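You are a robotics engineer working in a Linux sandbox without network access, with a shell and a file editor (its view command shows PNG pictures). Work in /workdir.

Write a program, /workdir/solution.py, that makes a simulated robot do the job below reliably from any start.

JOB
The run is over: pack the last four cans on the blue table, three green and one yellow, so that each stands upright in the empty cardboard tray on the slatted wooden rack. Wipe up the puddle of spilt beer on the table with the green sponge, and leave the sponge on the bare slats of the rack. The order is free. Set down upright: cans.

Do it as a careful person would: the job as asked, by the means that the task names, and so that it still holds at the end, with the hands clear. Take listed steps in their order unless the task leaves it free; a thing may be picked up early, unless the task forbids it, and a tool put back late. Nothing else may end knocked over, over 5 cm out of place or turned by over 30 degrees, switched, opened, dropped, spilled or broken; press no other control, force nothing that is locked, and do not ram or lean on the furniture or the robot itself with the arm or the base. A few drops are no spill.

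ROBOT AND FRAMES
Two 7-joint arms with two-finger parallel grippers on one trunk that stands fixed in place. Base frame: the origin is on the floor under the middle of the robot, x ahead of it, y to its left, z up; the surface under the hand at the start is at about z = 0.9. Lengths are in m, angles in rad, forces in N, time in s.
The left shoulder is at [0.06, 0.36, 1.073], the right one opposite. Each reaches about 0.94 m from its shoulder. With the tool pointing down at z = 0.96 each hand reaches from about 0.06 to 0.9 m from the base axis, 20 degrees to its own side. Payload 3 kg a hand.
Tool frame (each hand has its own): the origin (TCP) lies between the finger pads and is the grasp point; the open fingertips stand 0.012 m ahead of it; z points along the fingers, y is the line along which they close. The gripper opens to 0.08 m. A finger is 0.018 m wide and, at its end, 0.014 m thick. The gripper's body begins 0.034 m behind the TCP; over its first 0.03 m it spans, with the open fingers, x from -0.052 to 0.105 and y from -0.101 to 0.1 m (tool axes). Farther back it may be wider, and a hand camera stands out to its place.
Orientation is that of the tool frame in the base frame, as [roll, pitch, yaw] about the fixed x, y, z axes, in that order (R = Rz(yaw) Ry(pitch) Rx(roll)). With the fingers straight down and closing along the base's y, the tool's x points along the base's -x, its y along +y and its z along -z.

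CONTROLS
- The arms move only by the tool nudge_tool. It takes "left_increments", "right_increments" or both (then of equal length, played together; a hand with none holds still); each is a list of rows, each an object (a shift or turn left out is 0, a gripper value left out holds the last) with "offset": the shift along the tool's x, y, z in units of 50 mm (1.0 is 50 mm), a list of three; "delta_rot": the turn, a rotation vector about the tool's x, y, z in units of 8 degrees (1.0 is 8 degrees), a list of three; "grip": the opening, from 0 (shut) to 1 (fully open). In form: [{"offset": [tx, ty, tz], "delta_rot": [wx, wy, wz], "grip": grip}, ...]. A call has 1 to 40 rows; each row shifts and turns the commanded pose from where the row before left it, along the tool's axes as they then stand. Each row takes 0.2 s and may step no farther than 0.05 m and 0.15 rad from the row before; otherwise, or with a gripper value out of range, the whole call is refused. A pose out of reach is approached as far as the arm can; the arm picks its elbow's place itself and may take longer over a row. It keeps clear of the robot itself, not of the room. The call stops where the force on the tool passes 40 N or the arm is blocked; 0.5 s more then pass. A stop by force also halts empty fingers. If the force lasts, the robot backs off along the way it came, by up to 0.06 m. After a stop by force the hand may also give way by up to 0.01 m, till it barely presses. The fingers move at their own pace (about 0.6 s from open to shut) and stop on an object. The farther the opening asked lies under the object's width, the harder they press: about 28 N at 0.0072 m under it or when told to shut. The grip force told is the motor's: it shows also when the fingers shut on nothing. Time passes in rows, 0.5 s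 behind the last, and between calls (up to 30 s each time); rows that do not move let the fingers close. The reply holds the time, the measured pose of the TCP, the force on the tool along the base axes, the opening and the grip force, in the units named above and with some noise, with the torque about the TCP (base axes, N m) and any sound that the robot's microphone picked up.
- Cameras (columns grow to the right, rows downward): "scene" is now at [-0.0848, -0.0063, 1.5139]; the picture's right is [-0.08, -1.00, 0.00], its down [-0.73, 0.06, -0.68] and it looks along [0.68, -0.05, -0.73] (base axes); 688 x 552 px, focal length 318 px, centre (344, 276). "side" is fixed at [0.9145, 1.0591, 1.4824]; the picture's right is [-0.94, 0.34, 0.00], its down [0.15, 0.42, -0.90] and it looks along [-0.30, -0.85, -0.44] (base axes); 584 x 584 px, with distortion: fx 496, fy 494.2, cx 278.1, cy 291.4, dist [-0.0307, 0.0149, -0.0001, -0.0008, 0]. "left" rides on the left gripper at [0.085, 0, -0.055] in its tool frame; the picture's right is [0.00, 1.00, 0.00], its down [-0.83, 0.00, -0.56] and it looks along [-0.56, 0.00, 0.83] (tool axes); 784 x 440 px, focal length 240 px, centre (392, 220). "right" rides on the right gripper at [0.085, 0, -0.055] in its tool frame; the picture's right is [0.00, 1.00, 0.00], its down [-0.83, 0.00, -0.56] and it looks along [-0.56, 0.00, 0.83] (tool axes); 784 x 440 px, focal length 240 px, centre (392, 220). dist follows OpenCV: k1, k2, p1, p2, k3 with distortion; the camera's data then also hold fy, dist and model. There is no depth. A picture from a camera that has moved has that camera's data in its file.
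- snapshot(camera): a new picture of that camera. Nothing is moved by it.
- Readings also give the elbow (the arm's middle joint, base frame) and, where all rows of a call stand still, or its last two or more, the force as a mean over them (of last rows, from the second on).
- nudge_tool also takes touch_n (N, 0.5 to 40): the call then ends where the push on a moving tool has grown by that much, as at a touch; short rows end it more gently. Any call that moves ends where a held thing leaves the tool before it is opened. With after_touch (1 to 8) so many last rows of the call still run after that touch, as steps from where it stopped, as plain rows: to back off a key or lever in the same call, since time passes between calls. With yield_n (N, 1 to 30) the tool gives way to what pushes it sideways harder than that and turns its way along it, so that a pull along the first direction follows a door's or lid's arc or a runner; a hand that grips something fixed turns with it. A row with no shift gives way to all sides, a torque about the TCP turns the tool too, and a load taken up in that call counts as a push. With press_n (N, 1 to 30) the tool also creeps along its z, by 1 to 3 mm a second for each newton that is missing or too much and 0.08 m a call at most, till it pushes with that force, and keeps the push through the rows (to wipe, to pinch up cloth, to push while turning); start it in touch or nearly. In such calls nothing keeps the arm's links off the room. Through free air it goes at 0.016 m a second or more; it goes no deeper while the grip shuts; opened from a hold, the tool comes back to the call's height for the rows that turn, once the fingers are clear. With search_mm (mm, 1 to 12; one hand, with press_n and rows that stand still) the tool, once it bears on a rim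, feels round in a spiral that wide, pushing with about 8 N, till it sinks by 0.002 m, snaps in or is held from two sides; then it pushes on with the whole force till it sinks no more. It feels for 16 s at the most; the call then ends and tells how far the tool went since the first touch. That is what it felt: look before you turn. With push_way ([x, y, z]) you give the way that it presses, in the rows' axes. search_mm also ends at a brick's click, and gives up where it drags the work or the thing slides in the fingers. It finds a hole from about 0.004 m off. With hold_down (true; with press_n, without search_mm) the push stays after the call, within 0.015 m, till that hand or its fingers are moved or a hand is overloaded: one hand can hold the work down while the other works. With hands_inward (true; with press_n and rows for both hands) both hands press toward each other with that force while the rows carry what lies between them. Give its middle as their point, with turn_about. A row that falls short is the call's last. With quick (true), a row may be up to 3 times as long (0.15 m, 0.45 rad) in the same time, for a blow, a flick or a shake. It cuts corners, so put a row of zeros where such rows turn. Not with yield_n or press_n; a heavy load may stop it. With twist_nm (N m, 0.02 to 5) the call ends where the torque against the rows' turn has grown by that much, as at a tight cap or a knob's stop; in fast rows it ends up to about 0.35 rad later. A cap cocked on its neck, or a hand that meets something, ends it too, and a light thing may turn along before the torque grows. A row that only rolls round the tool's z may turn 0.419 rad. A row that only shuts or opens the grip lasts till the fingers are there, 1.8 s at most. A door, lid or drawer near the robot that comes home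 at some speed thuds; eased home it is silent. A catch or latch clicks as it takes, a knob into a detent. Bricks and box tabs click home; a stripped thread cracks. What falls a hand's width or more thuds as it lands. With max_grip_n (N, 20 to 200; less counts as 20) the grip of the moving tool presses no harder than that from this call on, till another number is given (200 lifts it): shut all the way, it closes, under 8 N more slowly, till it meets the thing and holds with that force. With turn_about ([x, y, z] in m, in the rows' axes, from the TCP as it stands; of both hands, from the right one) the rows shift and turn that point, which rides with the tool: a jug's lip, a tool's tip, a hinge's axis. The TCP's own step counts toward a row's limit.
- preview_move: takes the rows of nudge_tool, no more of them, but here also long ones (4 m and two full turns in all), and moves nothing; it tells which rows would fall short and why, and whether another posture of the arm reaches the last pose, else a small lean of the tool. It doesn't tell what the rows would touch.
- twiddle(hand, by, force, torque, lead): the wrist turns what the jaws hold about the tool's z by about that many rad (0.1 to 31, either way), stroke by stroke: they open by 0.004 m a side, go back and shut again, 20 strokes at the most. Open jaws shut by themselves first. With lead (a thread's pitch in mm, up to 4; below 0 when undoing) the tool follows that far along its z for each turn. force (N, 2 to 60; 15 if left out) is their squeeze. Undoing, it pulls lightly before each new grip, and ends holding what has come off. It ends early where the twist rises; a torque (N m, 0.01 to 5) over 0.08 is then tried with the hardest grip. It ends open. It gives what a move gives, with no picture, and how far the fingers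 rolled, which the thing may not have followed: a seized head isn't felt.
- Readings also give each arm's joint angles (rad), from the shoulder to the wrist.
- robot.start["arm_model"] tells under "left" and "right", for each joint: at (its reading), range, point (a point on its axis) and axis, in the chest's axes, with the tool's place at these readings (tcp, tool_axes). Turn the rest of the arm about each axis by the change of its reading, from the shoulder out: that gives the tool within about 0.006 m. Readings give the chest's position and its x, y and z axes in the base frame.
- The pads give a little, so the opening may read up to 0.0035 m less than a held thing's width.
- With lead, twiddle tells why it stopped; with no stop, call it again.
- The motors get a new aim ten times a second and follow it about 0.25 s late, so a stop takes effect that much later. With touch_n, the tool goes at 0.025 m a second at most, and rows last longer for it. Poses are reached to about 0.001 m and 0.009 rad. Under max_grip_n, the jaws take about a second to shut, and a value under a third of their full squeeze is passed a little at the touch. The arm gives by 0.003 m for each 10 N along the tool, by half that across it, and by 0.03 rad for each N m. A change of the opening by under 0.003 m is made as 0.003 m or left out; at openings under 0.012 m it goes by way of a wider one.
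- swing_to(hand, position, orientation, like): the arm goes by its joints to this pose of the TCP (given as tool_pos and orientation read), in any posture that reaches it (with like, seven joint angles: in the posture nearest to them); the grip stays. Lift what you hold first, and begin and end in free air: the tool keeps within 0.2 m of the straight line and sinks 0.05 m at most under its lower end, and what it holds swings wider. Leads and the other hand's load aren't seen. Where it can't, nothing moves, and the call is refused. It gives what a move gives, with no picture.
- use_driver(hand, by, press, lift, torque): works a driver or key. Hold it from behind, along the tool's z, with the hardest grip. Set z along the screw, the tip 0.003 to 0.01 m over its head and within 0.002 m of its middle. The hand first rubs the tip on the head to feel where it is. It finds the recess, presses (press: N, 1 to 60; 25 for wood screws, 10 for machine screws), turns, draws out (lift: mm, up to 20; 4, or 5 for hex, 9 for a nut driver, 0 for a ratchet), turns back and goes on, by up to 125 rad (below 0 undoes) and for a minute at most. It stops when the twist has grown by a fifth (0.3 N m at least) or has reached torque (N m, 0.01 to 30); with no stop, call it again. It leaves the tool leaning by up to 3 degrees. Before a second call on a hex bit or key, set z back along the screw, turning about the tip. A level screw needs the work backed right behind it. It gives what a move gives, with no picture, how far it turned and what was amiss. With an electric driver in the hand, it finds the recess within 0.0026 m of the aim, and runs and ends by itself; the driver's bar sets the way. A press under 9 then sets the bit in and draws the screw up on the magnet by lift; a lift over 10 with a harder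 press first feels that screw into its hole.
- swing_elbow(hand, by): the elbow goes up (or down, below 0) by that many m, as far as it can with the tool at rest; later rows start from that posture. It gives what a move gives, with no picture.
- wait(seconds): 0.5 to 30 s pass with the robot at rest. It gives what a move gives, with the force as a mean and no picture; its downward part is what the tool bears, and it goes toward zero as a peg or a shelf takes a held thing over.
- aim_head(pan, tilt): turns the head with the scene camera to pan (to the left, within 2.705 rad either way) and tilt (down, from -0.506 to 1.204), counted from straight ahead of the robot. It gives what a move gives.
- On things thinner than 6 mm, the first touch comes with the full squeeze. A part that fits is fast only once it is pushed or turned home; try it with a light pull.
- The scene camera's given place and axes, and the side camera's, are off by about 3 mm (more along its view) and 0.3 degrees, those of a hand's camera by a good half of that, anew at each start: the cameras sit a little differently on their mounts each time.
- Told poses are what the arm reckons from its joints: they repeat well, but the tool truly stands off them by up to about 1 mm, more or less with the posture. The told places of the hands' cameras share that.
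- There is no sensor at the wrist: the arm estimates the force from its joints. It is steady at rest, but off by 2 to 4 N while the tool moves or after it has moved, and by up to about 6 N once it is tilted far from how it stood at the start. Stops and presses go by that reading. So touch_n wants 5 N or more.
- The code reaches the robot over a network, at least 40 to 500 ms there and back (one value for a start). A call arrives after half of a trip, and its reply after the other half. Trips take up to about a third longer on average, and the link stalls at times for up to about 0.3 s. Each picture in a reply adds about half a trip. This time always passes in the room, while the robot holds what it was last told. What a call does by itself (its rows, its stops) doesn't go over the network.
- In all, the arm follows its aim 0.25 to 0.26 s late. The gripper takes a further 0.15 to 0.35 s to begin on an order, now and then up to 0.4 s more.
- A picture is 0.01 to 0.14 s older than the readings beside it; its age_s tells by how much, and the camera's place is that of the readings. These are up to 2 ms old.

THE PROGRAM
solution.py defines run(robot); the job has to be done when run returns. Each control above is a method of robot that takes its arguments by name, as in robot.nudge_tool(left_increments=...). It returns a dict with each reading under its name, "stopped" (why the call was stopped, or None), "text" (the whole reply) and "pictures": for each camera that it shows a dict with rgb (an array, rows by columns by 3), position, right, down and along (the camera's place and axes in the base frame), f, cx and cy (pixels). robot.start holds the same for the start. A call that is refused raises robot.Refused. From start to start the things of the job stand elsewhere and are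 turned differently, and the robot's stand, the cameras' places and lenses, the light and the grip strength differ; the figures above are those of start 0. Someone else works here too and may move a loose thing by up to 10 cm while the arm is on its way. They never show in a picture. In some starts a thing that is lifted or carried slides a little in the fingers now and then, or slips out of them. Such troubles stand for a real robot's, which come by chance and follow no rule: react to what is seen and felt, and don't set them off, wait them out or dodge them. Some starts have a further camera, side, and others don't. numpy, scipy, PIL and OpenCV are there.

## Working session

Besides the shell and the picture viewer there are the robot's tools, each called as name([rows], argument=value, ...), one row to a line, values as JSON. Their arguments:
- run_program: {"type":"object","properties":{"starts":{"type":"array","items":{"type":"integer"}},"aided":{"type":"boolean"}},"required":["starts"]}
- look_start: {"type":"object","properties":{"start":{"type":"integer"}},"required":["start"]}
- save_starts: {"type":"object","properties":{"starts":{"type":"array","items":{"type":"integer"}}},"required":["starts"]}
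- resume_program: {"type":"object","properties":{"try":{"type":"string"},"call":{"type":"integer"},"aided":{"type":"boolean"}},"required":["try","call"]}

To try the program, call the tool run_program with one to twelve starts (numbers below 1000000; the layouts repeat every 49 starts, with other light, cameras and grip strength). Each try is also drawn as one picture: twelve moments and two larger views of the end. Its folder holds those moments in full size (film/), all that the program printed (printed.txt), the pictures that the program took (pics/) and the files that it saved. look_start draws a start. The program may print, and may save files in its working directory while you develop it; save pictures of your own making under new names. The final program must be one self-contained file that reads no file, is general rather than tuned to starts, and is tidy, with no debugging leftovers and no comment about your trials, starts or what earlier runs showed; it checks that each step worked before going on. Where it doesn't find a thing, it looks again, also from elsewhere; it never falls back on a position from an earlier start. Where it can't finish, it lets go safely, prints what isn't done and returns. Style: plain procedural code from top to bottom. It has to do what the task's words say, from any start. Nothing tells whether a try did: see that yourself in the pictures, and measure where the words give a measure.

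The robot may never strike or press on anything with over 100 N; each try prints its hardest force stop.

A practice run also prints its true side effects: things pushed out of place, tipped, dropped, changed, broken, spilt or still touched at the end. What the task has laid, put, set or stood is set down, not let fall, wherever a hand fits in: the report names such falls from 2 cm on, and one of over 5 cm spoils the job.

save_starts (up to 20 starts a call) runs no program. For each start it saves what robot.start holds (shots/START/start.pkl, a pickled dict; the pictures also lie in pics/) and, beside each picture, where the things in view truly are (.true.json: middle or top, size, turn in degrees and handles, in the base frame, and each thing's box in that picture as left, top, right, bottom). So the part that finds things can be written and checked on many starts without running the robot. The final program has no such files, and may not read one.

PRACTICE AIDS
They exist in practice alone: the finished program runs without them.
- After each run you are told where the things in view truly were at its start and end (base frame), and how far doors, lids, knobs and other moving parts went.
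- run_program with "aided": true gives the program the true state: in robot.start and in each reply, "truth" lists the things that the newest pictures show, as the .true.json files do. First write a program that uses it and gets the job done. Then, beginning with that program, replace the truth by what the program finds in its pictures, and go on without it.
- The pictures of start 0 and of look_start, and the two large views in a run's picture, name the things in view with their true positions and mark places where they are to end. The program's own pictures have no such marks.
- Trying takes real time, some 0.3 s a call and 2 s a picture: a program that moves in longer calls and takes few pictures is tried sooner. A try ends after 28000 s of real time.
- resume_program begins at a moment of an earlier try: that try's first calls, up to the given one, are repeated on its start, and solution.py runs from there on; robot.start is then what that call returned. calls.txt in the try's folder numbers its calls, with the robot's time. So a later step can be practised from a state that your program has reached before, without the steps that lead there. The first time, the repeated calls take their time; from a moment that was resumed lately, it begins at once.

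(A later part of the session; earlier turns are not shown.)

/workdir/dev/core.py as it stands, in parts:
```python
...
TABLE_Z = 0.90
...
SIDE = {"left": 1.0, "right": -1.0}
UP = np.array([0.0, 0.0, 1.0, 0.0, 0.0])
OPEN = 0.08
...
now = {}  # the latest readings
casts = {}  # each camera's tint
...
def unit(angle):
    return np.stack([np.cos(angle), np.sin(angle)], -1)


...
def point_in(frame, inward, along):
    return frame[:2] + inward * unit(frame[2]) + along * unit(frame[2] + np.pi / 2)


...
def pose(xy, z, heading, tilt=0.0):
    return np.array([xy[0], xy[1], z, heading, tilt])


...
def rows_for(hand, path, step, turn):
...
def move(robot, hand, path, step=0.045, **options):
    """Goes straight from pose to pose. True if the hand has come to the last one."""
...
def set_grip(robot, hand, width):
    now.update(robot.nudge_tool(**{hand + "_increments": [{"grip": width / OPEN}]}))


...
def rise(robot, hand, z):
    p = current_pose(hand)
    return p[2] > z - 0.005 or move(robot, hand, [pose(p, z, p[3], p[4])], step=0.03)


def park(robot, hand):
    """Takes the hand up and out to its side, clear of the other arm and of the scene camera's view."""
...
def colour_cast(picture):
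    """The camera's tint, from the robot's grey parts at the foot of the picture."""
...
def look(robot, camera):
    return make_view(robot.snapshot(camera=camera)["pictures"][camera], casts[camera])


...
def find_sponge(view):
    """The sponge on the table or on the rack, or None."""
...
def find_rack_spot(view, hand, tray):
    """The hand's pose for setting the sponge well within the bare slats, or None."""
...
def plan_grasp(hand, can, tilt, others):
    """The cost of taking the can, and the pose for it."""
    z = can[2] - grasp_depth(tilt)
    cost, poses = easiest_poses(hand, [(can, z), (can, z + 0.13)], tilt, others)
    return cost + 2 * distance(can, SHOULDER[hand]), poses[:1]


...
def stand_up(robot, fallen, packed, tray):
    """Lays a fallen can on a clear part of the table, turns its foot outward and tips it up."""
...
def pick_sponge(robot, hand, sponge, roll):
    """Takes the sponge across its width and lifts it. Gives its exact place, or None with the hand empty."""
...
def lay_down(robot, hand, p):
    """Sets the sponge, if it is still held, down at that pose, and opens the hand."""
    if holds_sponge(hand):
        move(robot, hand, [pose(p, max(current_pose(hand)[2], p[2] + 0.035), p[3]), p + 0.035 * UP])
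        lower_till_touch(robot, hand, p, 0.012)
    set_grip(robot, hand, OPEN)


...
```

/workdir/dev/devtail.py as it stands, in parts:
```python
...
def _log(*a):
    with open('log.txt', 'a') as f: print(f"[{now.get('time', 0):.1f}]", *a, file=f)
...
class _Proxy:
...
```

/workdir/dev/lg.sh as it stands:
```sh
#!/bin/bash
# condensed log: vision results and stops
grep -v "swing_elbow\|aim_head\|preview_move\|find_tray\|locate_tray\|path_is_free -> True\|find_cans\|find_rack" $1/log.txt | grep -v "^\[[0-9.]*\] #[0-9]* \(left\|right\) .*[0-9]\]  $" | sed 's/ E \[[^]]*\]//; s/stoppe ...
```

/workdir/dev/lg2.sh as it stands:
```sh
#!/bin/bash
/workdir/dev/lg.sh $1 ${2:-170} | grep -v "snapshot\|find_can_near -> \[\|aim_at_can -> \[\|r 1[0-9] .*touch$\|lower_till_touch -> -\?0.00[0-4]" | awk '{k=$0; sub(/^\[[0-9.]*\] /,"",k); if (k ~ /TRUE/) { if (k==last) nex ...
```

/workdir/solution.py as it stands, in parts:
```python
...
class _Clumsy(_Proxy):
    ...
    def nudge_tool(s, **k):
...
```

run_program(starts=[119,120,121,122,123,124], aided=true)

```text
start 119: the program ran to its end; ended at 520 s after 326 calls; force stops 0; side effects: sample can tipped; sample can was dropped, not set down; picture: runs/018_start119/film.png
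truly, at the start (base frame, m): dark ale can middle [0.403, -0.088, 0.978], turned 178.0 degrees; empty tray top [0.812, -0.071, 0.945], turned -89.0 degrees; dark ale can middle [0.386, -0.229, 0.978], turned 5.0 degrees; dark ale can middle [0.398, -0.3, 0.978], turned 38.0 degrees; pilsner can middle [0.465, 0.249, 0.978], turned 89.0 degrees; sponge middle [0.437, 0.464, 0.916]; slatted rack top [0.88, 0.145, 0.942], turned -90.0 degrees; can tab middle [0.454, 0.249, 1.054], turned to -0.0 degrees (shut 0.0, open 85.0); can tab middle [0.414, -0.087, 1.054], turned to -0.0 degrees (shut 0.0, open 85.0); can tab middle [0.378, -0.221, 1.054], turned to -0.0 degrees (shut 0.0, open 85.0); can tab middle [0.39, -0.306, 1.054], turned to -0.0 degrees (shut 0.0, open 85.0); scale power key middle [0.576, -0.196, 0.924], slid to -0.0 (shut 0.0, open 0.002); digital scale middle [0.566, -0.13, 0.917], turned 41.0 degrees; scale zero key middle [0.63, -0.148, 0.924], slid to -0.0 (shut 0.0, open 0.002); empty tray middle [0.812, -0.071, 0.979], turned -89.0 degrees
truly, at the end (base frame, m): dark ale can middle [0.735, -0.032, 1.023], turned 122.0 degrees; dark ale can middle [0.733, -0.117, 1.023], turned 61.0 degrees; dark ale can middle [0.737, -0.214, 1.023], turned 46.0 degrees; pilsner can middle [0.591, 0.047, 0.933], turned 9.0 degrees; sponge middle [0.762, 0.317, 0.958]; slatted rack top [0.88, 0.145, 0.942], turned -90.0 degrees; near outfeed clamp knob middle [0.302, -0.74, 1.007], turned to 0.0 degrees (shut 0.0, open 180.0); far outfeed clamp knob middle [0.498, -0.74, 1.007], turned to 0.0 degrees (shut 0.0, open 180.0); air regulator knob middle [0.439, -0.944, 1.236], turned to 0.0 degrees (shut -135.0, open 135.0)
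truly, parts that move: can tab turns from 0 (shut) to 85 (open) degrees: -0 at the start, -0 to -0 on the way, -0 at the end; can tab turns from 0 (shut) to 85 (open) degrees: -0 at the start, -0 to -0 on the way, -0 at the end; can tab turns from 0 (shut) to 85 (open) degrees: -0 at the start, -0 to -0 on the way, -0 at the end; can tab turns from 0 (shut) to 85 (open) degrees: -0 at the start, -0 to -0 on the way, -0 at the end; scale power key slides from 0 (shut) to 2 (open) mm: -0 at the start, -0 to -0 on the way, -0 at the end; scale zero key slides from 0 (shut) to 2 (open) mm: -0 at the start, -0 to -0 on the way, -0 at the end; near outfeed clamp knob turns from 0 (shut) to 180 (open) degrees: 0 at the start, 0 to 0 on the way, 0 at the end; far outfeed clamp knob turns from 0 (shut) to 180 (open) degrees: 0 at the start, 0 to 0 on the way, 0 at the end
Not done: only 3 of the 4 cans stand in the tray.

start 120: the program ran to its end; ended at 830 s after 487 calls; force stops 0; side effects: can tipped; sample can tipped; can was dropped, not set down; can was dropped, not set down; sponge was laid on the spill, not wiped over it; picture: runs/018_start120/film.png
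truly, at the start (base frame, m): dark ale can middle [0.379, -0.037, 0.978], turned -148.0 degrees; empty tray top [0.812, -0.021, 0.945], turned -89.0 degrees; dark ale can middle [0.386, -0.179, 0.978], turned 5.0 degrees; dark ale can middle [0.398, -0.25, 0.978], turned 38.0 degrees; pilsner can middle [0.528, 0.132, 0.978], turned 143.0 degrees; sponge middle [0.397, 0.299, 0.916]; slatted rack top [0.88, 0.195, 0.942], turned -90.0 degrees; can tab middle [0.522, 0.123, 1.054], turned to -0.0 degrees (shut 0.0, open 85.0); can tab middle [0.39, -0.256, 1.054], turned to -0.0 degrees (shut 0.0, open 85.0); can tab middle [0.378, -0.171, 1.054], turned to -0.0 degrees (shut 0.0, open 85.0); can tab middle [0.387, -0.03, 1.054], turned to -0.0 degrees (shut 0.0, open 85.0); scale power key middle [0.576, -0.146, 0.924], slid to -0.0 (shut 0.0, open 0.002); scale zero key middle [0.63, -0.098, 0.924], slid to -0.0 (shut 0.0, open 0.002); digital scale middle [0.566, -0.08, 0.917], turned 41.0 degrees; empty tray middle [0.812, -0.021, 0.979], turned -89.0 degrees
truly, at the end (base frame, m): dark ale can middle [0.459, 0.021, 0.933], turned 127.0 degrees; empty tray top [0.812, -0.021, 0.945], turned -89.0 degrees; dark ale can middle [0.815, -0.166, 1.023], turned 69.0 degrees; dark ale can middle [0.737, -0.168, 1.023], turned 47.0 degrees; pilsner can middle [0.448, 0.193, 0.933], turned 58.0 degrees; sponge middle [0.397, 0.299, 0.916]; slatted rack top [0.88, 0.195, 0.942], turned -90.0 degrees; near outfeed clamp knob middle [0.302, -0.69, 1.007], turned to 0.0 degrees (shut 0.0, open 180.0); far outfeed clamp knob middle [0.498, -0.69, 1.007], turned to 0.0 degrees (shut 0.0, open 180.0); air regulator knob middle [0.439, -0.894, 1.236], turned to 0.0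 degrees (shut -135.0, open 135.0)
truly, parts that move: can tab turns from 0 (shut) to 85 (open) degrees: -0 at the start, -0 to -0 on the way, -0 at the end; can tab turns from 0 (shut) to 85 (open) degrees: -0 at the start, -0 to -0 on the way, -0 at the end; can tab turns from 0 (shut) to 85 (open) degrees: -0 at the start, -0 to -0 on the way, -0 at the end; can tab turns from 0 (shut) to 85 (open) degrees: -0 at the start, -0 to -0 on the way, -0 at the end; scale power key slides from 0 (shut) to 2 (open) mm: -0 at the start, -0 to -0 on the way, -0 at the end; scale zero key slides from 0 (shut) to 2 (open) mm: -0 at the start, -0 to -0 on the way, -0 at the end; near outfeed clamp knob turns from 0 (shut) to 180 (open) degrees: 0 at the start, 0 to 0 on the way, 0 at the end; far outfeed clamp knob turns from 0 (shut) to 180 (open) degrees: 0 at the start, 0 to 0 on the way, 0 at the end
Not done: only 2 of the 4 cans stand in the tray.
Not done: the puddle was not seen to be wiped up.
Not done: the sponge does not lie on the rack's slats.

start 121: the program ran to its end; ended at 256 s after 135 calls; force stops 0; side effects: none; picture: runs/018_start121/film.png
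truly, at the start (base frame, m): dark ale can middle [0.391, -0.039, 0.978], turned 169.0 degrees; empty tray top [0.812, -0.021, 0.945], turned -89.0 degrees; dark ale can middle [0.386, -0.179, 0.978], turned 5.0 degrees; dark ale can middle [0.398, -0.25, 0.978], turned 38.0 degrees; pilsner can middle [0.39, 0.188, 0.978], turned 0.0 degrees; sponge middle [0.549, 0.45, 0.916]; slatted rack top [0.88, 0.195, 0.942], turned -90.0 degrees; can tab middle [0.39, 0.199, 1.054], turned to -0.0 degrees (shut 0.0, open 85.0); can tab middle [0.39, -0.256, 1.054], turned to -0.0 degrees (shut 0.0, open 85.0); can tab middle [0.378, -0.171, 1.054], turned to -0.0 degrees (shut 0.0, open 85.0); scale power key middle [0.576, -0.145, 0.924], slid to -0.0 (shut 0.0, open 0.002); scale zero key middle [0.63, -0.098, 0.924], slid to -0.0 (shut 0.0, open 0.002); can tab middle [0.402, -0.039, 1.054], turned to -0.0 degrees (shut 0.0, open 85.0); digital scale middle [0.566, -0.08, 0.917], turned 41.0 degrees; empty tray middle [0.812, -0.021, 0.979], turned -89.0 degrees
truly, at the end (base frame, m): dark ale can middle [0.733, 0.03, 1.023], turned -126.0 degrees; empty tray top [0.812, -0.021, 0.945], turned -89.0 degrees; dark ale can middle [0.731, -0.061, 1.023], turned 148.0 degrees; dark ale can middle [0.732, -0.158, 1.023], turned 110.0 degrees; pilsner can middle [0.73, 0.129, 1.023], turned -17.0 degrees; sponge middle [0.761, 0.363, 0.958]; near outfeed clamp knob middle [0.302, -0.69, 1.007], turned to 0.0 degrees (shut 0.0, open 180.0); far outfeed clamp knob middle [0.498, -0.69, 1.007], turned to 0.0 degrees (shut 0.0, open 180.0); air regulator knob middle [0.439, -0.893, 1.236], turned to 0.0 degrees (shut -135.0, open 135.0)
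truly, parts that move: can tab turns from 0 (shut) to 85 (open) degrees: -0 at the start, -0 to -0 on the way, -0 at the end; can tab turns from 0 (shut) to 85 (open) degrees: -0 at the start, -0 to -0 on the way, -0 at the end; can tab turns from 0 (shut) to 85 (open) degrees: -0 at the start, -0 to -0 on the way, -0 at the end; scale power key slides from 0 (shut) to 2 (open) mm: -0 at the start, -0 to -0 on the way, -0 at the end; scale zero key slides from 0 (shut) to 2 (open) mm: -0 at the start, -0 to -0 on the way, -0 at the end; can tab turns from 0 (shut) to 85 (open) degrees: -0 at the start, -0 to -0 on the way, -0 at the end; near outfeed clamp knob turns from 0 (shut) to 180 (open) degrees: 0 at the start, 0 to 0 on the way, 0 at the end; far outfeed clamp knob turns from 0 (shut) to 180 (open) degrees: 0 at the start, 0 to 0 on the way, 0 at the end
Done: the cans stand in the tray, the table is dry and the sponge lies on the slats.

start 122: the program ran to its end; ended at 782 s after 469 calls; force stops 0; side effects: none; picture: runs/018_start122/film.png
truly, at the start (base frame, m): dark ale can middle [0.44, -0.087, 0.978], turned -165.0 degrees; empty tray top [0.862, -0.021, 0.945], turned -89.0 degrees; dark ale can middle [0.436, -0.179, 0.978], turned 5.0 degrees; dark ale can middle [0.448, -0.25, 0.978], turned 38.0 degrees; pilsner can middle [0.439, 0.261, 0.978], turned 107.0 degrees; sponge middle [0.627, 0.417, 0.916]; slatted rack top [0.93, 0.195, 0.942], turned -90.0 degrees; can tab middle [0.428, -0.171, 1.054], turned to -0.0 degrees (shut 0.0, open 85.0); can tab middle [0.45, -0.083, 1.054], turned to -0.0 degrees (shut 0.0, open 85.0); can tab middle [0.44, -0.256, 1.054], turned to -0.0 degrees (shut 0.0, open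 85.0); scale power key middle [0.626, -0.146, 0.924], slid to -0.0 (shut 0.0, open 0.002); digital scale middle [0.616, -0.08, 0.917], turned 41.0 degrees; scale zero key middle [0.68, -0.098, 0.924], slid to -0.0 (shut 0.0, open 0.002)
truly, at the end (base frame, m): dark ale can middle [0.784, 0.021, 1.023], turned -70.0 degrees; empty tray top [0.862, -0.021, 0.945], turned -89.0 degrees; dark ale can middle [0.878, -0.162, 1.023], turned 78.0 degrees; dark ale can middle [0.462, -0.258, 0.981], turned 38.0 degrees; pilsner can middle [0.78, 0.122, 1.023], turned 83.0 degrees; sponge middle [0.809, 0.361, 0.958]; slatted rack top [0.93, 0.195, 0.942], turned -90.0 degrees; can tab middle [0.426, -0.287, 1.042], turned to -0.0 degrees (shut 0.0, open 85.0); far outfeed clamp knob middle [0.548, -0.69, 1.007], turned to 0.0 degrees (shut 0.0, open 180.0)
truly, parts that move: can tab turns from 0 (shut) to 85 (open) degrees: -0 at the start, -0 to -0 on the way, -0 at the end; can tab turns from 0 (shut) to 85 (open) degrees: -0 at the start, -0 to -0 on the way, -0 at the end; can tab turns from 0 (shut) to 85 (open) degrees: -0 at the start, -0 to -0 on the way, -0 at the end; scale power key slides from 0 (shut) to 2 (open) mm: -0 at the start, -0 to -0 on the way, -0 at the end; scale zero key slides from 0 (shut) to 2 (open) mm: -0 at the start, -0 to -0 on the way, -0 at the end; far outfeed clamp knob turns from 0 (shut) to 180 (open) degrees: 0 at the start, 0 to 0 on the way, 0 at the end; can tab turns from 0 (shut) to 85 (open) degrees: -0 at the start, -0 to -0 on the way, -0 at the end; can tab turns from 0 (shut) to 85 (open) degrees: -0 at the start, -0 to -0 on the way, -0 at the end
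Not done: only 3 of the 4 cans stand in the tray.

start 123: the program ran to its end; ended at 571 s after 274 calls; force stops 0; side effects: can tipped; can on the floor; can was dropped, not set down; picture: runs/018_start123/film.png
truly, at the start (base frame, m): dark ale can middle [0.392, -0.159, 0.978], turned 125.0 degrees; empty tray top [0.812, -0.071, 0.945], turned -89.0 degrees; dark ale can middle [0.386, -0.229, 0.978], turned 5.0 degrees; dark ale can middle [0.398, -0.3, 0.978], turned 38.0 degrees; pilsner can middle [0.6, 0.078, 0.978], turned -19.0 degrees; sponge middle [0.551, 0.305, 0.916]; slatted rack top [0.88, 0.145, 0.942], turned -90.0 degrees; can tab middle [0.39, -0.306, 1.054], turned to -0.0 degrees (shut 0.0, open 85.0); can tab middle [0.378, -0.221, 1.054], turned to -0.0 degrees (shut 0.0, open 85.0); can tab middle [0.4, -0.167, 1.054], turned to -0.0 degrees (shut 0.0, open 85.0); can tab middle [0.603, 0.088, 1.054], turned to -0.0 degrees (shut 0.0, open 85.0); scale power key middle [0.576, -0.195, 0.924], slid to -0.0 (shut 0.0, open 0.002); digital scale middle [0.566, -0.13, 0.917], turned 41.0 degrees; scale zero key middle [0.63, -0.148, 0.924], slid to -0.0 (shut 0.0, open 0.002); empty tray middle [0.812, -0.071, 0.979], turned -89.0 degrees
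truly, at the end (base frame, m): dark ale can middle [0.832, -0.222, 1.023], turned -44.0 degrees; empty tray top [0.812, -0.071, 0.945], turned -89.0 degrees; dark ale can middle [0.737, -0.121, 1.023], turned 45.0 degrees; dark ale can middle [0.844, -0.708, 0.033], turned 31.0 degrees; pilsner can middle [0.729, 0.063, 1.023], turned -67.0 degrees; sponge middle [0.766, 0.358, 0.958]; slatted rack top [0.88, 0.145, 0.942], turned -90.0 degrees; near outfeed clamp knob middle [0.302, -0.74, 1.007], turned to 0.0 degrees (shut 0.0, open 180.0); far outfeed clamp knob middle [0.498, -0.74, 1.007], turned to 0.0 degrees (shut 0.0, open 180.0); air regulator knob middle [0.439, -0.943, 1.236], turned to 0.0 degrees (shut -135.0, open 135.0)
truly, parts that move: can tab turns from 0 (shut) to 85 (open) degrees: -0 at the start, -0 to -0 on the way, -0 at the end; can tab turns from 0 (shut) to 85 (open) degrees: -0 at the start, -0 to -0 on the way, -0 at the end; can tab turns from 0 (shut) to 85 (open) degrees: -0 at the start, -0 to -0 on the way, -0 at the end; can tab turns from 0 (shut) to 85 (open) degrees: -0 at the start, -0 to -0 on the way, -0 at the end; scale power key slides from 0 (shut) to 2 (open) mm: -0 at the start, -0 to -0 on the way, -0 at the end; scale zero key slides from 0 (shut) to 2 (open) mm: -0 at the start, -0 to -0 on the way, -0 at the end; near outfeed clamp knob turns from 0 (shut) to 180 (open) degrees: 0 at the start, 0 to 0 on the way, 0 at the end; far outfeed clamp knob turns from 0 (shut) to 180 (open) degrees: 0 at the start, 0 to 0 on the way, 0 at the end
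Not done: only 3 of the 4 cans stand in the tray.

start 124: the program ran to its end; ended at 307 s after 163 calls; force stops 0; side effects: none; picture: runs/018_start124/film.png
truly, at the start (base frame, m): dark ale can middle [0.388, -0.165, 0.978], turned -37.0 degrees; empty tray top [0.812, -0.121, 0.945], turned -89.0 degrees; dark ale can middle [0.386, -0.279, 0.978], turned 5.0 degrees; dark ale can middle [0.398, -0.35, 0.978], turned 38.0 degrees; pilsner can middle [0.415, 0.164, 0.978], turned -54.0 degrees; sponge middle [0.558, 0.216, 0.916]; slatted rack top [0.88, 0.095, 0.942], turned -90.0 degrees; can tab middle [0.39, -0.356, 1.054], turned to -0.0 degrees (shut 0.0, open 85.0); can tab middle [0.378, -0.271, 1.054], turned to -0.0 degrees (shut 0.0, open 85.0); can tab middle [0.378, -0.16, 1.054], turned to -0.0 degrees (shut 0.0, open 85.0); can tab middle [0.424, 0.17, 1.054], turned to -0.0 degrees (shut 0.0, open 85.0); scale power key middle [0.576, -0.246, 0.924], slid to -0.0 (shut 0.0, open 0.002); digital scale middle [0.566, -0.18, 0.917], turned 41.0 degrees; scale zero key middle [0.63, -0.198, 0.924], slid to -0.0 (shut 0.0, open 0.002)
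truly, at the end (base frame, m): dark ale can middle [0.734, -0.081, 1.023], turned 10.0 degrees; dark ale can middle [0.734, -0.167, 1.023], turned 15.0 degrees; dark ale can middle [0.732, -0.266, 1.023], turned -141.0 degrees; pilsner can middle [0.733, 0.017, 1.023], turned -106.0 degrees; sponge middle [0.762, 0.36, 0.958]; slatted rack top [0.88, 0.095, 0.942], turned -90.0 degrees; near outfeed clamp knob middle [0.302, -0.79, 1.007], turned to 0.0 degrees (shut 0.0, open 180.0); far outfeed clamp knob middle [0.498, -0.79, 1.007], turned to 0.0 degrees (shut 0.0, open 180.0)
truly, parts that move: can tab turns from 0 (shut) to 85 (open) degrees: -0 at the start, -0 to -0 on the way, -0 at the end; can tab turns from 0 (shut) to 85 (open) degrees: -0 at the start, -0 to -0 on the way, -0 at the end; can tab turns from 0 (shut) to 85 (open) degrees: -0 at the start, -0 to -0 on the way, -0 at the end; can tab turns from 0 (shut) to 85 (open) degrees: -0 at the start, -0 to -0 on the way, -0 at the end; scale power key slides from 0 (shut) to 2 (open) mm: -0 at the start, -0 to -0 on the way, -0 at the end; scale zero key slides from 0 (shut) to 2 (open) mm: -0 at the start, -0 to -0 on the way, -0 at the end; near outfeed clamp knob turns from 0 (shut) to 180 (open) degrees: 0 at the start, 0 to 0 on the way, 0 at the end; far outfeed clamp knob turns from 0 (shut) to 180 (open) degrees: 0 at the start, 0 to 0 on the way, 0 at the end
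Done: the cans stand in the tray, the table is dry and the sponge lies on the slats.
```

```bash
cd /workdir; f(){ dev/lg2.sh runs/018_start$1 | grep -v "find_fallen -> None\|plan_packing -> ()\|carry_can -> True" | sed 's/plan_packing -> ((\([a-z]*\), \(\[[^]]*\]\), \(([^)]*)\), \([0-9.]*\)).*/plan \1 \2 \3 \4/' | head -${2:-30} | cut -c1-130; }; for s in 119 120 122; do echo == $s; f $s 34; done; for s in 121 123 124; do echo == $s; f $s 100 | grep -A2 "LET GO\|left the"; done
```

```text
== 119
[19.8] plan right [0.3907, -0.2385, 1.057] (-0.0780, -0.0430) 0.2200
[56.7] plan right [0.4048, -0.3108, 1.057] (-0.0780, -0.1430) 0.0000
[89.0] plan left [0.4747, 0.2505, 1.057] (-0.0780, 0.0430) 0.4400
[101.8] LET GO at [0.6227, -0.033, 1.1804]
[106.9] carry_can -> False
[112.2]    TRUE Y [0.591, 0.047, 0.933] tilt 90 dir 1.73
[112.2] find_fallen -> [0.5934, 0.0442, -1.3, 0.9]
[112.2] plan left [0.4108, -0.0942, 1.057] (-0.0780, 0.0430) 0.4400
[146.1] find_fallen -> [0.5941, 0.0447, -1.375, 0.9]
[146.1] find_clear_place -> (left, left, [0.4799, 0.1849, 1.0085, 0.9])
[151.8] find_fallen -> [0.5951, 0.0494, -1.35, 0.9]
[151.8] shift_fallen -> False
[158.1] stand_up -> None
[158.1] find_fallen -> [0.5941, 0.0447, -1.375, 0.9]
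[158.1] find_clear_place -> (left, left, [0.4697, 0.185, 1.0011, 0.9])
[163.8] find_fallen -> [0.5951, 0.0494, -1.35, 0.9]
[163.8] shift_fallen -> False
[170.0] stand_up -> None
[170.0] find_fallen -> [0.5941, 0.0447, -1.375, 0.9]
[170.0] find_clear_place -> (left, left, [0.4799, 0.1849, 1.0085, 0.9])
[175.2] find_fallen -> [0.5956, 0.0475, -1.375, 0.9]
[175.2] shift_fallen -> False
[180.8] stand_up -> None
[180.8] find_fallen -> [0.5941, 0.0447, -1.375, 0.9]
[180.8] find_clear_place -> (left, left, [0.4799, 0.1849, 1.0085, 0.9])
[186.5] find_fallen -> [0.5956, 0.0476, -1.4, 0.9]
[186.5] shift_fallen -> False
[193.6] stand_up -> None
[193.6] find_fallen -> [0.5922, 0.0444, -1.375, 0.9]
[193.6] find_clear_place -> (left, left, [0.4799, 0.1849, 1.0085, 0.9])
[199.4] find_fallen -> [0.5956, 0.0475, -1.375, 0.9]
[199.4] shift_fallen -> False
[205.8] stand_up -> None
[205.8] find_fallen -> [0.5961, 0.0451, -1.35, 0.9]
== 120
[20.4] plan left [0.5297, 0.1266, 1.057] (-0.0780, 0.1430) 0.2200
[38.3] #19 left 10  [0.6176, 0.1184, 1.094] F [-0.9, -0.6, -0.5] w 0.0559 0.1 STOP r 7 (left hand): the held thing left the tool
[42.5] carry_can -> False
[48.6]    TRUE Y [0.448, 0.193, 0.933] tilt 90 dir 2.58
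[48.6] find_fallen -> [0.4551, 0.1885, -0.475, 0.9]
[48.6] plan right [0.3887, -0.1878, 1.057] (0.0150, -0.1430) 0.4400
[69.7] LET GO at [0.8283, -0.1658, 1.1806]
[73.5] carry_can -> False
[78.7] find_fallen -> [0.4551, 0.1885, -0.475, 0.9]
[78.7] plan right [0.4034, -0.2601, 1.057] (-0.0780, -0.1430) 0.2200
[93.1] LET GO at [0.5486, -0.1944, 1.1277]
[97.1] carry_can -> False
[102.9] find_fallen -> [0.4534, 0.1894, -0.475, 0.9]
[102.9] plan left [0.3857, -0.0444, 1.057] (-0.0780, 0.1430) 0.2200
[120.1] #64 left 16  [0.4066, -0.0206, 1.1264] F [-0.5, -1.2, -0.3] w 0.0011 0.1 STOP r 6 (left hand): the held thing left the too
[123.9] carry_can -> False
[129.8]    TRUE G [0.459, 0.021, 0.933] tilt 90 dir 3.79
[129.8]    TRUE Y [0.448, 0.193, 0.933] tilt 90 dir 2.58
[129.8]    TRUE G [0.459, 0.021, 0.933] tilt 90 dir 3.79
[129.8]    TRUE Y [0.448, 0.193, 0.933] tilt 90 dir 2.58
[129.8] find_fallen -> [0.4552, 0.1885, -0.5, 0.9]
[129.8] plan right [0.4805, -0.2343, 1.057] (-0.0780, -0.1430) 0.2200
[136.4]    TRUE G [0.459, 0.021, 0.933] tilt 90 dir 3.79
[136.4]    TRUE Y [0.448, 0.193, 0.933] tilt 90 dir 2.58
[139.0]    TRUE G [0.459, 0.021, 0.933] tilt 90 dir 3.79
[139.0]    TRUE Y [0.448, 0.193, 0.933] tilt 90 dir 2.58
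[166.2]    TRUE G [0.459, 0.021, 0.933] tilt 90 dir 3.79
[166.2]    TRUE Y [0.448, 0.193, 0.933] tilt 90 dir 2.58
[166.2]    TRUE G [0.459, 0.021, 0.933] tilt 90 dir 3.79
[166.2]    TRUE Y [0.448, 0.193, 0.933] tilt 90 dir 2.58
[166.2] find_fallen -> [0.4552, 0.1885, -0.5, 0.9]
[166.2] plan left [0.4246, 0.034, 1.057] (-0.0780, 0.1430) 0.2200
[171.6]    TRUE G [0.459, 0.021, 0.933] tilt 90 dir 3.79
[171.6]    TRUE Y [0.448, 0.193, 0.933] tilt 90 dir 2.58
== 122
[19.6] plan left [0.4444, 0.2647, 1.057] (-0.0780, 0.1430) 0.4400
[53.4] plan right [0.4415, -0.088, 1.057] (-0.0780, 0.0430) 0.6600
[86.7] plan right [0.4327, -0.1811, 1.057] (-0.0780, -0.0430) 0.4400
[97.8] LET GO at [0.4378, -0.1767, 1.0983]
[99.9] carry_can -> False
[105.2] plan right [0.4349, -0.1809, 1.057] (0.0150, -0.1430) 0.6600
[140.2] plan right [0.4473, -0.2522, 1.057] (-0.0780, -0.1430) 0.4400
[149.9] LET GO at [0.5621, -0.2062, 1.0987]
[152.8] carry_can -> False
[158.3]    TRUE G [0.462, -0.258, 0.981] tilt 28 dir 2.22
[158.3] find_fallen -> [0.5081, -0.274, -0.825, 0.9]
[158.3] find_clear_place -> (right, left, [0.5173, 0.2336, 1.1317, 0.9])
[162.3] find_fallen -> [0.4405, -0.229, -0.225, 0.9]
[167.2] #99 right 8 {'touch_n': 8} [0.4401, -0.2297, 1.0635] F [0.3, 0.5, 1.2] w 0.0801 0.1 STOP r 6 (right hand): touch
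[171.5] #100 right 26 {'touch_n': 8} [0.4402, -0.2297, 1.0631] F [-0.2, 0.3, 2.3] w 0.0801 0.0 STOP r 3 (right hand): touch
[172.6] shift_fallen -> False
[180.8] stand_up -> None
[180.8] find_fallen -> [0.5074, -0.2744, -0.85, 0.9]
[180.8] find_clear_place -> (right, left, [0.5173, 0.2336, 1.1317, 0.9])
[184.8] find_fallen -> [0.4419, -0.2289, -0.225, 0.9]
[190.2] #112 right 8 {'touch_n': 8} [0.4425, -0.2285, 1.0651] F [0.5, 0.3, 1.5] w 0.0801 0.0 STOP r 6 (right hand): touch
[194.6] #113 right 26 {'touch_n': 8} [0.4425, -0.2286, 1.0649] F [0.1, 1.1, 2.1] w 0.0801 0.1 STOP r 2 (right hand): touch
[195.7] shift_fallen -> False
[203.1] stand_up -> None
[203.1] find_fallen -> [0.5065, -0.2751, -0.85, 0.9]
[203.1] find_clear_place -> (right, left, [0.4975, 0.2434, 1.1435, 0.9])
[206.6] find_fallen -> [0.441, -0.2296, -0.225, 0.9]
[211.3] #125 right 8 {'touch_n': 8} [0.4402, -0.2299, 1.0632] F [0.3, 0.9, 1.2] w 0.0801 0.0 STOP r 6 (right hand): touch
[215.8] #126 right 26 {'touch_n': 8} [0.4408, -0.23, 1.0637] F [-0.4, -0.2, 3.9] w 0.0801 0.0 STOP r 2 (right hand): touch
[216.8] shift_fallen -> False
[224.3] stand_up -> None
[224.3] find_fallen -> [0.5093, -0.2753, -0.85, 0.9]
[224.3] find_clear_place -> (right, left, [0.5173, 0.2336, 1.1317, 0.9])
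[228.3] find_fallen -> [0.4417, -0.2303, -0.225, 0.9]
== 121
[73.2] LET GO at [0.5083, -0.0061, 1.0982]
[76.5] carry_can -> False
[82.3] plan right [0.4377, -0.0328, 1.057] (-0.0780, 0.0430) 0.4400
--
[130.9] LET GO at [0.6042, -0.0688, 1.0949]
[135.7] carry_can -> False
[141.8] plan right [0.5923, -0.1155, 1.057] (-0.0780, -0.0430) 0.2200
== 123
[40.2] LET GO at [0.4924, -0.1865, 1.0942]
[43.3] carry_can -> False
[48.8]    TRUE G [0.45, -0.07, 0.933] tilt 90 dir -1.48
--
[102.2] LET GO at [0.6192, -0.2242, 1.1442]
[107.5] carry_can -> False
[112.6]    TRUE G [0.844, -0.708, 0.033] tilt 90 dir 2.11
== 124
[70.9] LET GO at [0.3948, -0.3498, 1.1338]
[73.2] carry_can -> False
[77.9] plan left [0.4192, 0.1644, 1.057] (-0.0780, 0.1430) 0.4400
[90.7] LET GO at [0.5741, 0.0505, 1.0986]
[94.2] carry_can -> False
[100.9]    TRUE Y [0.406, 0.099, 0.933] tilt 90 dir -0.05
```

```bash
cd /workdir/dev; cat > exp_land.py <<'E'

def _truth(robot):
    T = robot.snapshot(camera='scene')['truth']
    return [t for t in T if t['name'].endswith(' can')], T
def run(robot):
    robot = _Proxy(robot); now.update(robot.start)
    for camera in ("scene", "left", "right"): casts[camera] = colour_cast(robot.start["pictures"][camera])
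    for hand in SIDE: park(robot, hand)
    cans, T = _truth(robot)
    t = [t for t in T if t['name'] == 'empty tray'][0]; tray = np.array([*t.get('top', t.get('centre'))[:2], np.radians(t['yaw'] + 90)])
    rng = np.random.default_rng(int(np.asarray(robot.start['pictures']['scene']['rgb'], float).sum()) % 100000)
    sp = [t for t in T if t['name'] == 'sponge'][0]
    s = find_sponge(look(robot, 'scene')); spot = find_rack_spot(look(robot, 'scene'), 'left', tray)
    pick_sponge(robot, 'left', s, -1.4); lay_down(robot, 'left', spot); park(robot, 'left')
    combos = [(h, v) for h in (0.025, 0.045, 0.064) for v in (0.012, 0.03)]
    for n in range(24):
        h, v = combos[n % 6]
        cans, T = _truth(robot)
        y = [t for t in cans if t['name'].startswith('pils') and t['centre'][2] > 0.9]
        if not y: return
        y = y[0]; others = [np.append(t['centre'][:2], 1.057) for t in cans if t is not y]
        if y.get('tilt', 0) > 20:
            stand_up(robot, np.array([*y['centre'][:2], np.radians(y['yaw'] + 90), TABLE_Z]), others, tray); continue
        can = np.append(y['centre'][:2], 1.057); tilt = rng.choice([0.0, 0.22, 0.44])
        g, = plan_grasp('left', can, tilt, others)[1]
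        mid = point_in(tray, -0.31, 0.36)
        d = mid - can[:2]; d = d / np.linalg.norm(d) if np.linalg.norm(d) > 0.03 else unit(rng.uniform(0, 6.28))
        move(robot, 'left', [g + 0.1 * UP, g + 0.05 * UP]); move(robot, 'left', [g], step=0.012); set_grip(robot, 'left', 0)
        a = g + h * UP; b = pose(can[:2] + d * v * 5, a[2], g[3] - 0.5 * v / 0.03, tilt)
        rows = rows_for('left', [a, b], v * 1.01, 0.14); rows[-4]['grip'] = 1.0
        now.update(robot.nudge_tool(left_increments=rows)); st = now['stopped']; set_grip(robot, 'left', OPEN)
        rise(robot, 'left', 1.17); robot.wait(seconds=1.5); move(robot, 'left', [pose(point_in(tray, -0.35, 0.6), 1.25, g[3])])
        y = [t for t in _truth(robot)[0] if t['name'].startswith('pils')]
        _log('LAND', h, v, tilt, 'tilt', y[0].get('tilt', 0) if y else None, y and np.round(y[0]['centre'][:2] - b[:2], 3), st)
E
cat core.py devtail.py exp_land.py > ../solution.py
```

```text
(no output)
```

run_program(starts=[105,106,108], aided=true)

```text
start 105: the program ran to its end; ended at 373 s after 202 calls; force stops 0; side effects: sample can tipped; sample can on the floor; sponge was laid on the spill, not wiped over it; picture: runs/019_start105/film.png
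truly, at the start (base frame, m): dark ale can middle [0.392, -0.109, 0.978], turned 125.0 degrees; empty tray top [0.812, -0.021, 0.945], turned -89.0 degrees; dark ale can middle [0.386, -0.179, 0.978], turned 5.0 degrees; dark ale can middle [0.398, -0.25, 0.978], turned 38.0 degrees; pilsner can middle [0.548, 0.178, 0.978], turned -126.0 degrees; sponge middle [0.509, 0.506, 0.916]; slatted rack top [0.88, 0.195, 0.942], turned -90.0 degrees; can tab middle [0.4, -0.117, 1.054], turned to -0.0 degrees (shut 0.0, open 85.0); can tab middle [0.378, -0.171, 1.054], turned to -0.0 degrees (shut 0.0, open 85.0); can tab middle [0.39, -0.256, 1.054], turned to -0.0 degrees (shut 0.0, open 85.0); can tab middle [0.557, 0.172, 1.054], turned to -0.0 degrees (shut 0.0, open 85.0); scale power key middle [0.576, -0.146, 0.924], slid to -0.0 (shut 0.0, open 0.002); digital scale middle [0.566, -0.08, 0.917], turned 41.0 degrees; scale zero key middle [0.63, -0.098, 0.924], slid to -0.0 (shut 0.0, open 0.002); empty tray middle [0.812, -0.021, 0.979], turned -89.0 degrees
truly, at the end (base frame, m): dark ale can middle [0.392, -0.109, 0.978], turned 125.0 degrees; empty tray top [0.812, -0.021, 0.945], turned -89.0 degrees; dark ale can middle [0.386, -0.179, 0.978], turned 5.0 degrees; dark ale can middle [0.398, -0.25, 0.978], turned 38.0 degrees; pilsner can middle [-0.383, 0.241, 0.033], turned 101.0 degrees; sponge middle [0.751, 0.359, 0.958]; slatted rack top [0.88, 0.195, 0.942], turned -90.0 degrees; can tab middle [0.39, -0.256, 1.054], turned to -0.0 degrees (shut 0.0, open 85.0); near outfeed clamp knob middle [0.302, -0.69, 1.007], turned to 0.0 degrees (shut 0.0, open 180.0); far outfeed clamp knob middle [0.498, -0.69, 1.007], turned to 0.0 degrees (shut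 0.0, open 180.0); can tab middle [0.378, -0.171, 1.054], turned to -0.0 degrees (shut 0.0, open 85.0); air regulator knob middle [0.439, -0.894, 1.236], turned to 0.0 degrees (shut -135.0, open 135.0); can tab middle [0.4, -0.117, 1.054], turned to -0.0 degrees (shut 0.0, open 85.0)
truly, parts that move: can tab turns from 0 (shut) to 85 (open) degrees: -0 at the start, -0 to -0 on the way, -0 at the end; can tab turns from 0 (shut) to 85 (open) degrees: -0 at the start, -0 to -0 on the way, -0 at the end; can tab turns from 0 (shut) to 85 (open) degrees: -0 at the start, -0 to -0 on the way, -0 at the end; can tab turns from 0 (shut) to 85 (open) degrees: -0 at the start, -0 to -0 on the way, -0 at the end; scale power key slides from 0 (shut) to 2 (open) mm: -0 at the start, -0 to -0 on the way, -0 at the end; scale zero key slides from 0 (shut) to 2 (open) mm: -0 at the start, -0 to -0 on the way, -0 at the end; near outfeed clamp knob turns from 0 (shut) to 180 (open) degrees: 0 at the start, 0 to 0 on the way, 0 at the end; far outfeed clamp knob turns from 0 (shut) to 180 (open) degrees: 0 at the start, 0 to 0 on the way, 0 at the end

start 106: the program ran to its end; ended at 875 s after 444 calls; force stops 0; side effects: sponge was laid on the spill, not wiped over it; picture: runs/019_start106/film.png
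truly, at the start (base frame, m): dark ale can middle [0.392, -0.159, 0.978], turned 125.0 degrees; empty tray top [0.812, -0.071, 0.945], turned -89.0 degrees; dark ale can middle [0.386, -0.229, 0.978], turned 5.0 degrees; dark ale can middle [0.398, -0.3, 0.978], turned 38.0 degrees; pilsner can middle [0.551, 0.233, 0.978], turned -4.0 degrees; sponge middle [0.453, 0.366, 0.916]; slatted rack top [0.88, 0.145, 0.942], turned -90.0 degrees; can tab middle [0.552, 0.244, 1.054], turned to -0.0 degrees (shut 0.0, open 85.0); can tab middle [0.4, -0.167, 1.054], turned to -0.0 degrees (shut 0.0, open 85.0); scale power key middle [0.576, -0.195, 0.924], slid to -0.0 (shut 0.0, open 0.002); scale zero key middle [0.63, -0.148, 0.924], slid to -0.0 (shut 0.0, open 0.002); can tab middle [0.39, -0.306, 1.054], turned to -0.0 degrees (shut 0.0, open 85.0); can tab middle [0.378, -0.221, 1.054], turned to -0.0 degrees (shut 0.0, open 85.0); digital scale middle [0.566, -0.13, 0.917], turned 41.0 degrees; empty tray middle [0.812, -0.071, 0.979], turned -89.0 degrees
truly, at the end (base frame, m): dark ale can middle [0.392, -0.159, 0.978], turned 125.0 degrees; empty tray top [0.816, -0.076, 0.945], turned -89.0 degrees; dark ale can middle [0.386, -0.229, 0.978], turned 5.0 degrees; dark ale can middle [0.398, -0.3, 0.978], turned 38.0 degrees; pilsner can middle [0.515, 0.338, 0.978], turned -165.0 degrees; sponge middle [0.773, 0.449, 0.958]; slatted rack top [0.88, 0.145, 0.942], turned -90.0 degrees; can tab middle [0.39, -0.306, 1.054], turned to -0.0 degrees (shut 0.0, open 85.0); near outfeed clamp knob middle [0.302, -0.74, 1.007], turned to 0.0 degrees (shut 0.0, open 180.0); far outfeed clamp knob middle [0.498, -0.74, 1.007], turned to 0.0 degrees (shut 0.0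, open 180.0); can tab middle [0.378, -0.221, 1.054], turned to -0.0 degrees (shut 0.0, open 85.0); red stop button middle [0.7, 0.683, 0.967], slid to -0.0 (shut 0.0, open 0.005); emergency stop middle [0.765, 0.676, 0.985], slid to 0.0 (shut 0.0, open 0.007); can tab middle [0.4, -0.167, 1.054], turned to -0.0 degrees (shut 0.0, open 85.0); green start button middle [0.7, 0.757, 0.967], slid to -0.0 (shut 0.0, open 0.005)
truly, parts that move: can tab turns from 0 (shut) to 85 (open) degrees: -0 at the start, -0 to -0 on the way, -0 at the end; can tab turns from 0 (shut) to 85 (open) degrees: -0 at the start, -0 to -0 on the way, -0 at the end; scale power key slides from 0 (shut) to 2 (open) mm: -0 at the start, -0 to -0 on the way, -0 at the end; scale zero key slides from 0 (shut) to 2 (open) mm: -0 at the start, -0 to -0 on the way, -0 at the end; can tab turns from 0 (shut) to 85 (open) degrees: -0 at the start, -0 to -0 on the way, -0 at the end; can tab turns from 0 (shut) to 85 (open) degrees: -0 at the start, -0 to -0 on the way, -0 at the end; far outfeed clamp knob turns from 0 (shut) to 180 (open) degrees: 0 at the start, 0 to 0 on the way, 0 at the end; near outfeed clamp knob turns from 0 (shut) to 180 (open) degrees: 0 at the start, 0 to 0 on the way, 0 at the end

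start 108: the program ran to its end; ended at 682 s after 344 calls; force stops 0; side effects: sample can tipped; sample can on the floor; sample can was dropped, not set down; sponge was laid on the spill, not wiped over it; picture: runs/019_start108/film.png
truly, at the start (base frame, m): dark ale can middle [0.342, -0.209, 0.978], turned 125.0 degrees; empty tray top [0.762, -0.121, 0.945], turned -89.0 degrees; dark ale can middle [0.336, -0.279, 0.978], turned 5.0 degrees; dark ale can middle [0.348, -0.35, 0.978], turned 38.0 degrees; pilsner can middle [0.524, 0.087, 0.978], turned -141.0 degrees; sponge middle [0.479, 0.278, 0.916]; slatted rack top [0.83, 0.095, 0.942], turned -90.0 degrees; can tab middle [0.531, 0.079, 1.054], turned to -0.0 degrees (shut 0.0, open 85.0); can tab middle [0.35, -0.217, 1.054], turned to -0.0 degrees (shut 0.0, open 85.0); can tab middle [0.34, -0.356, 1.054], turned to -0.0 degrees (shut 0.0, open 85.0); can tab middle [0.328, -0.271, 1.054], turned to -0.0 degrees (shut 0.0, open 85.0); scale power key middle [0.526, -0.246, 0.924], slid to -0.0 (shut 0.0, open 0.002); scale zero key middle [0.58, -0.198, 0.924], slid to -0.0 (shut 0.0, open 0.002); digital scale middle [0.516, -0.18, 0.917], turned 41.0 degrees; empty tray middle [0.762, -0.121, 0.979], turned -89.0 degrees
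truly, at the end (base frame, m): dark ale can middle [0.342, -0.209, 0.978], turned 125.0 degrees; empty tray top [0.762, -0.121, 0.945], turned -89.0 degrees; dark ale can middle [0.336, -0.279, 0.978], turned 5.0 degrees; dark ale can middle [0.348, -0.35, 0.978], turned 38.0 degrees; pilsner can middle [0.099, 0.489, 0.033], turned -31.0 degrees; sponge middle [0.712, 0.389, 0.958]; slatted rack top [0.83, 0.095, 0.942], turned -90.0 degrees; can tab middle [0.34, -0.356, 1.054], turned to -0.0 degrees (shut 0.0, open 85.0); can tab middle [0.328, -0.271, 1.054], turned to -0.0 degrees (shut 0.0, open 85.0); far outfeed clamp knob middle [0.448, -0.79, 1.007], turned to 0.0 degrees (shut 0.0, open 180.0); near outfeed clamp knob middle [0.252, -0.79, 1.007], turned to 0.0 degrees (shut 0.0, open 180.0); can tab middle [0.35, -0.217, 1.054], turned to -0.0 degrees (shut 0.0, open 85.0); red stop button middle [0.65, 0.633, 0.967], slid to -0.0 (shut 0.0, open 0.005); emergency stop middle [0.715, 0.626, 0.985], slid to 0.0 (shut 0.0, open 0.007); green start button middle [0.65, 0.707, 0.967], slid to -0.0 (shut 0.0, open 0.005)
truly, parts that move: can tab turns from 0 (shut) to 85 (open) degrees: -0 at the start, -0 to -0 on the way, -0 at the end; can tab turns from 0 (shut) to 85 (open) degrees: -0 at the start, -0 to -0 on the way, -0 at the end; can tab turns from 0 (shut) to 85 (open) degrees: -0 at the start, -0 to -0 on the way, -0 at the end; can tab turns from 0 (shut) to 85 (open) degrees: -0 at the start, -0 to -0 on the way, -0 at the end; scale power key slides from 0 (shut) to 2 (open) mm: -0 at the start, -0 to -0 on the way, -0 at the end; scale zero key slides from 0 (shut) to 2 (open) mm: -0 at the start, -0 to -0 on the way, -0 at the end; red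 stop button slides from 0 (shut) to 5 (open) mm: -0 at the start, -0 to -0 on the way, -0 at the end; far outfeed clamp knob turns from 0 (shut) to 180 (open) degrees: 0 at the start, 0 to 0 on the way, 0 at the end
```

```bash
cd /workdir; grep -h LAND runs/019_*/log.txt | cut -d' ' -f3- | sort | cut -c1-90
```

```text
0.025 0.012 0.0 tilt 0 [ 0.013 -0.032] None
0.025 0.012 0.0 tilt 0 [0.047 0.003] None
0.025 0.012 0.22 tilt 90 [-0.038 -0.075] None
0.025 0.012 0.44 tilt 0 [ 0.014 -0.031] None
0.025 0.012 0.44 tilt 0 [0.033 0.012] None
0.025 0.012 0.44 tilt 90 [-0.02  -0.062] None
0.025 0.012 0.44 tilt 90 [-0.039 -0.05 ] None
0.025 0.03 0.0 tilt 0 [-0.077 -0.051] None
0.025 0.03 0.0 tilt 0 [0.013 0.086] None
0.025 0.03 0.0 tilt 90 [-0.019 -0.021] None
0.025 0.03 0.22 tilt 90 [0.002 0.001] None
0.025 0.03 0.44 tilt 0 [-0.079 -0.01 ] None
0.045 0.012 0.0 tilt 0 [-0.039  0.003] None
0.045 0.012 0.0 tilt 90 [-0.328  0.259] None
0.045 0.012 0.22 tilt 0 [ 0.038 -0.007] None
0.045 0.012 0.22 tilt 0 [ 0.04  -0.002] None
0.045 0.012 0.22 tilt 0 [0.023 0.031] None
0.045 0.012 0.44 tilt 0 [-0.025  0.033] None
0.045 0.012 0.44 tilt 0 [0.018 0.032] None
0.045 0.03 0.0 tilt 0 [0.086 0.02 ] None
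0.045 0.03 0.22 tilt 0 [-0.008 -0.11 ] None
0.045 0.03 0.44 tilt 0 [ 0.1   -0.004] None
0.045 0.03 0.44 tilt 90 [-0.105 -0.133] None
0.045 0.03 0.44 tilt 90 [-0.159  0.034] None
0.045 0.03 0.44 tilt 90 [0.07  0.021] None
0.064 0.012 0.0 tilt 0 [-0.012 -0.011] None
0.064 0.012 0.0 tilt 0 [-0.042  0.006] None
0.064 0.012 0.0 tilt 90 [ 0.066 -0.081] None
0.064 0.03 0.0 tilt 0 [-0.031 -0.074] None
0.064 0.03 0.22 tilt 0 [ 0.066 -0.026] None
0.064 0.03 0.22 tilt 0 [0.053 0.078] None
0.064 0.03 0.44 tilt 69 [ 0.115 -0.118] None
```

```bash
cd /workdir; f(){ dev/lg2.sh runs/$1 | grep -v "TRUE\|find_fallen -> None\|plan_packing -> ()" | sed 's/plan_packing -> ((\([a-z]*\), \(\[[^]]*\]\), \(([^)]*)\), \([0-9.]*\)).*/plan \1 \2 \3 \4/' | cut -c1-130; }; f 018_start120 | sed -n 19,50p; echo; f 019_start105 | tail -12;  echo; f 019_start108 | tail -12; ls runs/018_start120/pics | grep png | sed -n 22,36p | tr '\n' ' '
```

```text
[166.2] find_fallen -> [0.4552, 0.1885, -0.5, 0.9]
[166.2] plan left [0.4246, 0.034, 1.057] (-0.0780, 0.1430) 0.2200
[171.6] find_can_near -> None
[171.6] aim_at_can -> None
[177.5] find_fallen -> [0.4551, 0.1885, -0.475, 0.9]
[177.5] plan left [0.424, 0.0385, 1.057] (-0.0780, 0.1430) 0.4400
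[183.1] find_can_near -> None
[183.1] aim_at_can -> None
[189.8] find_fallen -> [0.478, 0.0223, 0.675, 0.9]
[189.8] plan left [0.4175, 0.1296, 1.057] (-0.0780, 0.1430) 0.2200
[195.6] find_can_near -> None
[195.6] aim_at_can -> None
[201.9] find_fallen -> [0.4552, 0.1885, -0.5, 0.9]
[201.9] plan left [0.4657, 0.1503, 1.057] (-0.0780, 0.0430) 0.4400
[207.8] find_can_near -> None
[207.8] aim_at_can -> None
[213.4] find_fallen -> [0.478, 0.0223, 0.675, 0.9]
[213.4] plan left [0.4187, 0.1296, 1.057] (-0.0780, 0.1430) 0.4400
[218.6] find_can_near -> None
[218.6] aim_at_can -> None
[224.8] find_fallen -> [0.4552, 0.1885, -0.5, 0.9]
[224.8] plan left [0.4675, 0.1487, 1.057] (-0.0780, 0.0430) 0.2200
[231.3] find_can_near -> None
[231.3] aim_at_can -> None
[237.5] find_fallen -> [0.4552, 0.1885, -0.5, 0.9]
[237.5] plan left [0.4085, 0.2756, 1.057] (-0.0780, 0.1430) 0.2200
[242.6] find_can_near -> None
[242.6] aim_at_can -> None
[247.7] find_fallen -> [0.4552, 0.1885, -0.5, 0.9]
[247.7] plan left [0.4091, 0.2738, 1.057] (-0.0780, 0.1430) 0.4400
[252.9] find_can_near -> None
[252.9] aim_at_can -> None

[288.6] find_clear_place -> (left, left, [0.4438, 0.2288, 1.0808, 0.9])
[292.1] find_fallen -> [0.4556, 0.2523, 0.25, 0.9]
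[313.8] shift_fallen -> True
[316.8] find_fallen -> [0.441, 0.2279, 1.075, 0.9]
[318.5] end_detail -> 0.03364988
[343.2] #186 left 11 {'touch_n': 5} [0.4439, 0.2301, 0.941] F [0.6, 1.1, -3.4] w 0.0651 30.6 STOP r 9 (left hand): touch
[346.5] shift_fallen -> True
[349.4] find_fallen -> [0.442, 0.2252, 1.075, 0.9]
[351.1] end_detail -> 0.050997086
[364.1] #197 left 28  [0.4438, 0.2287, 1.0022] F [1.0, -0.5, 0.1] w 0.0152 0.0 STOP r 5 (left hand): the held thing left the tool
[367.4] shift_fallen -> False
[372.6] stand_up -> None

[603.4] end_detail -> 0.0414653
[616.3] #299 left 5 {'touch_n': 5} [0.5063, 0.217, 1.0375] F [-1.0, -1.4, -3.3] w 0.065 33.0 STOP r 2 (left hand): touch
[618.5] tip_up -> None
[624.2] stand_up -> None
[635.3] #311 wait 
[639.2] LAND 0.064 0.03 0.22 tilt 0 [ 0.066 -0.026] None
[649.2] #321 wait 
[653.3] LAND 0.025 0.012 0.0 tilt 0 [0.047 0.003] None
[662.9] #331 wait 
[667.0] LAND 0.025 0.03 0.44 tilt 0 [-0.079 -0.01 ] None
[677.4] #341 wait 
[681.3] LAND 0.045 0.012 0.0 tilt 90 [-0.328  0.259] None
087_scene.png 088_scene.png 090_right.png 093_right.png 108_scene.png 109_scene.png 111_left.png 116_scene.png 117_scene.png 119_left.png 124_scene.png 125_scene.png 127_left.png 132_scene.png 133_scene.png 
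```

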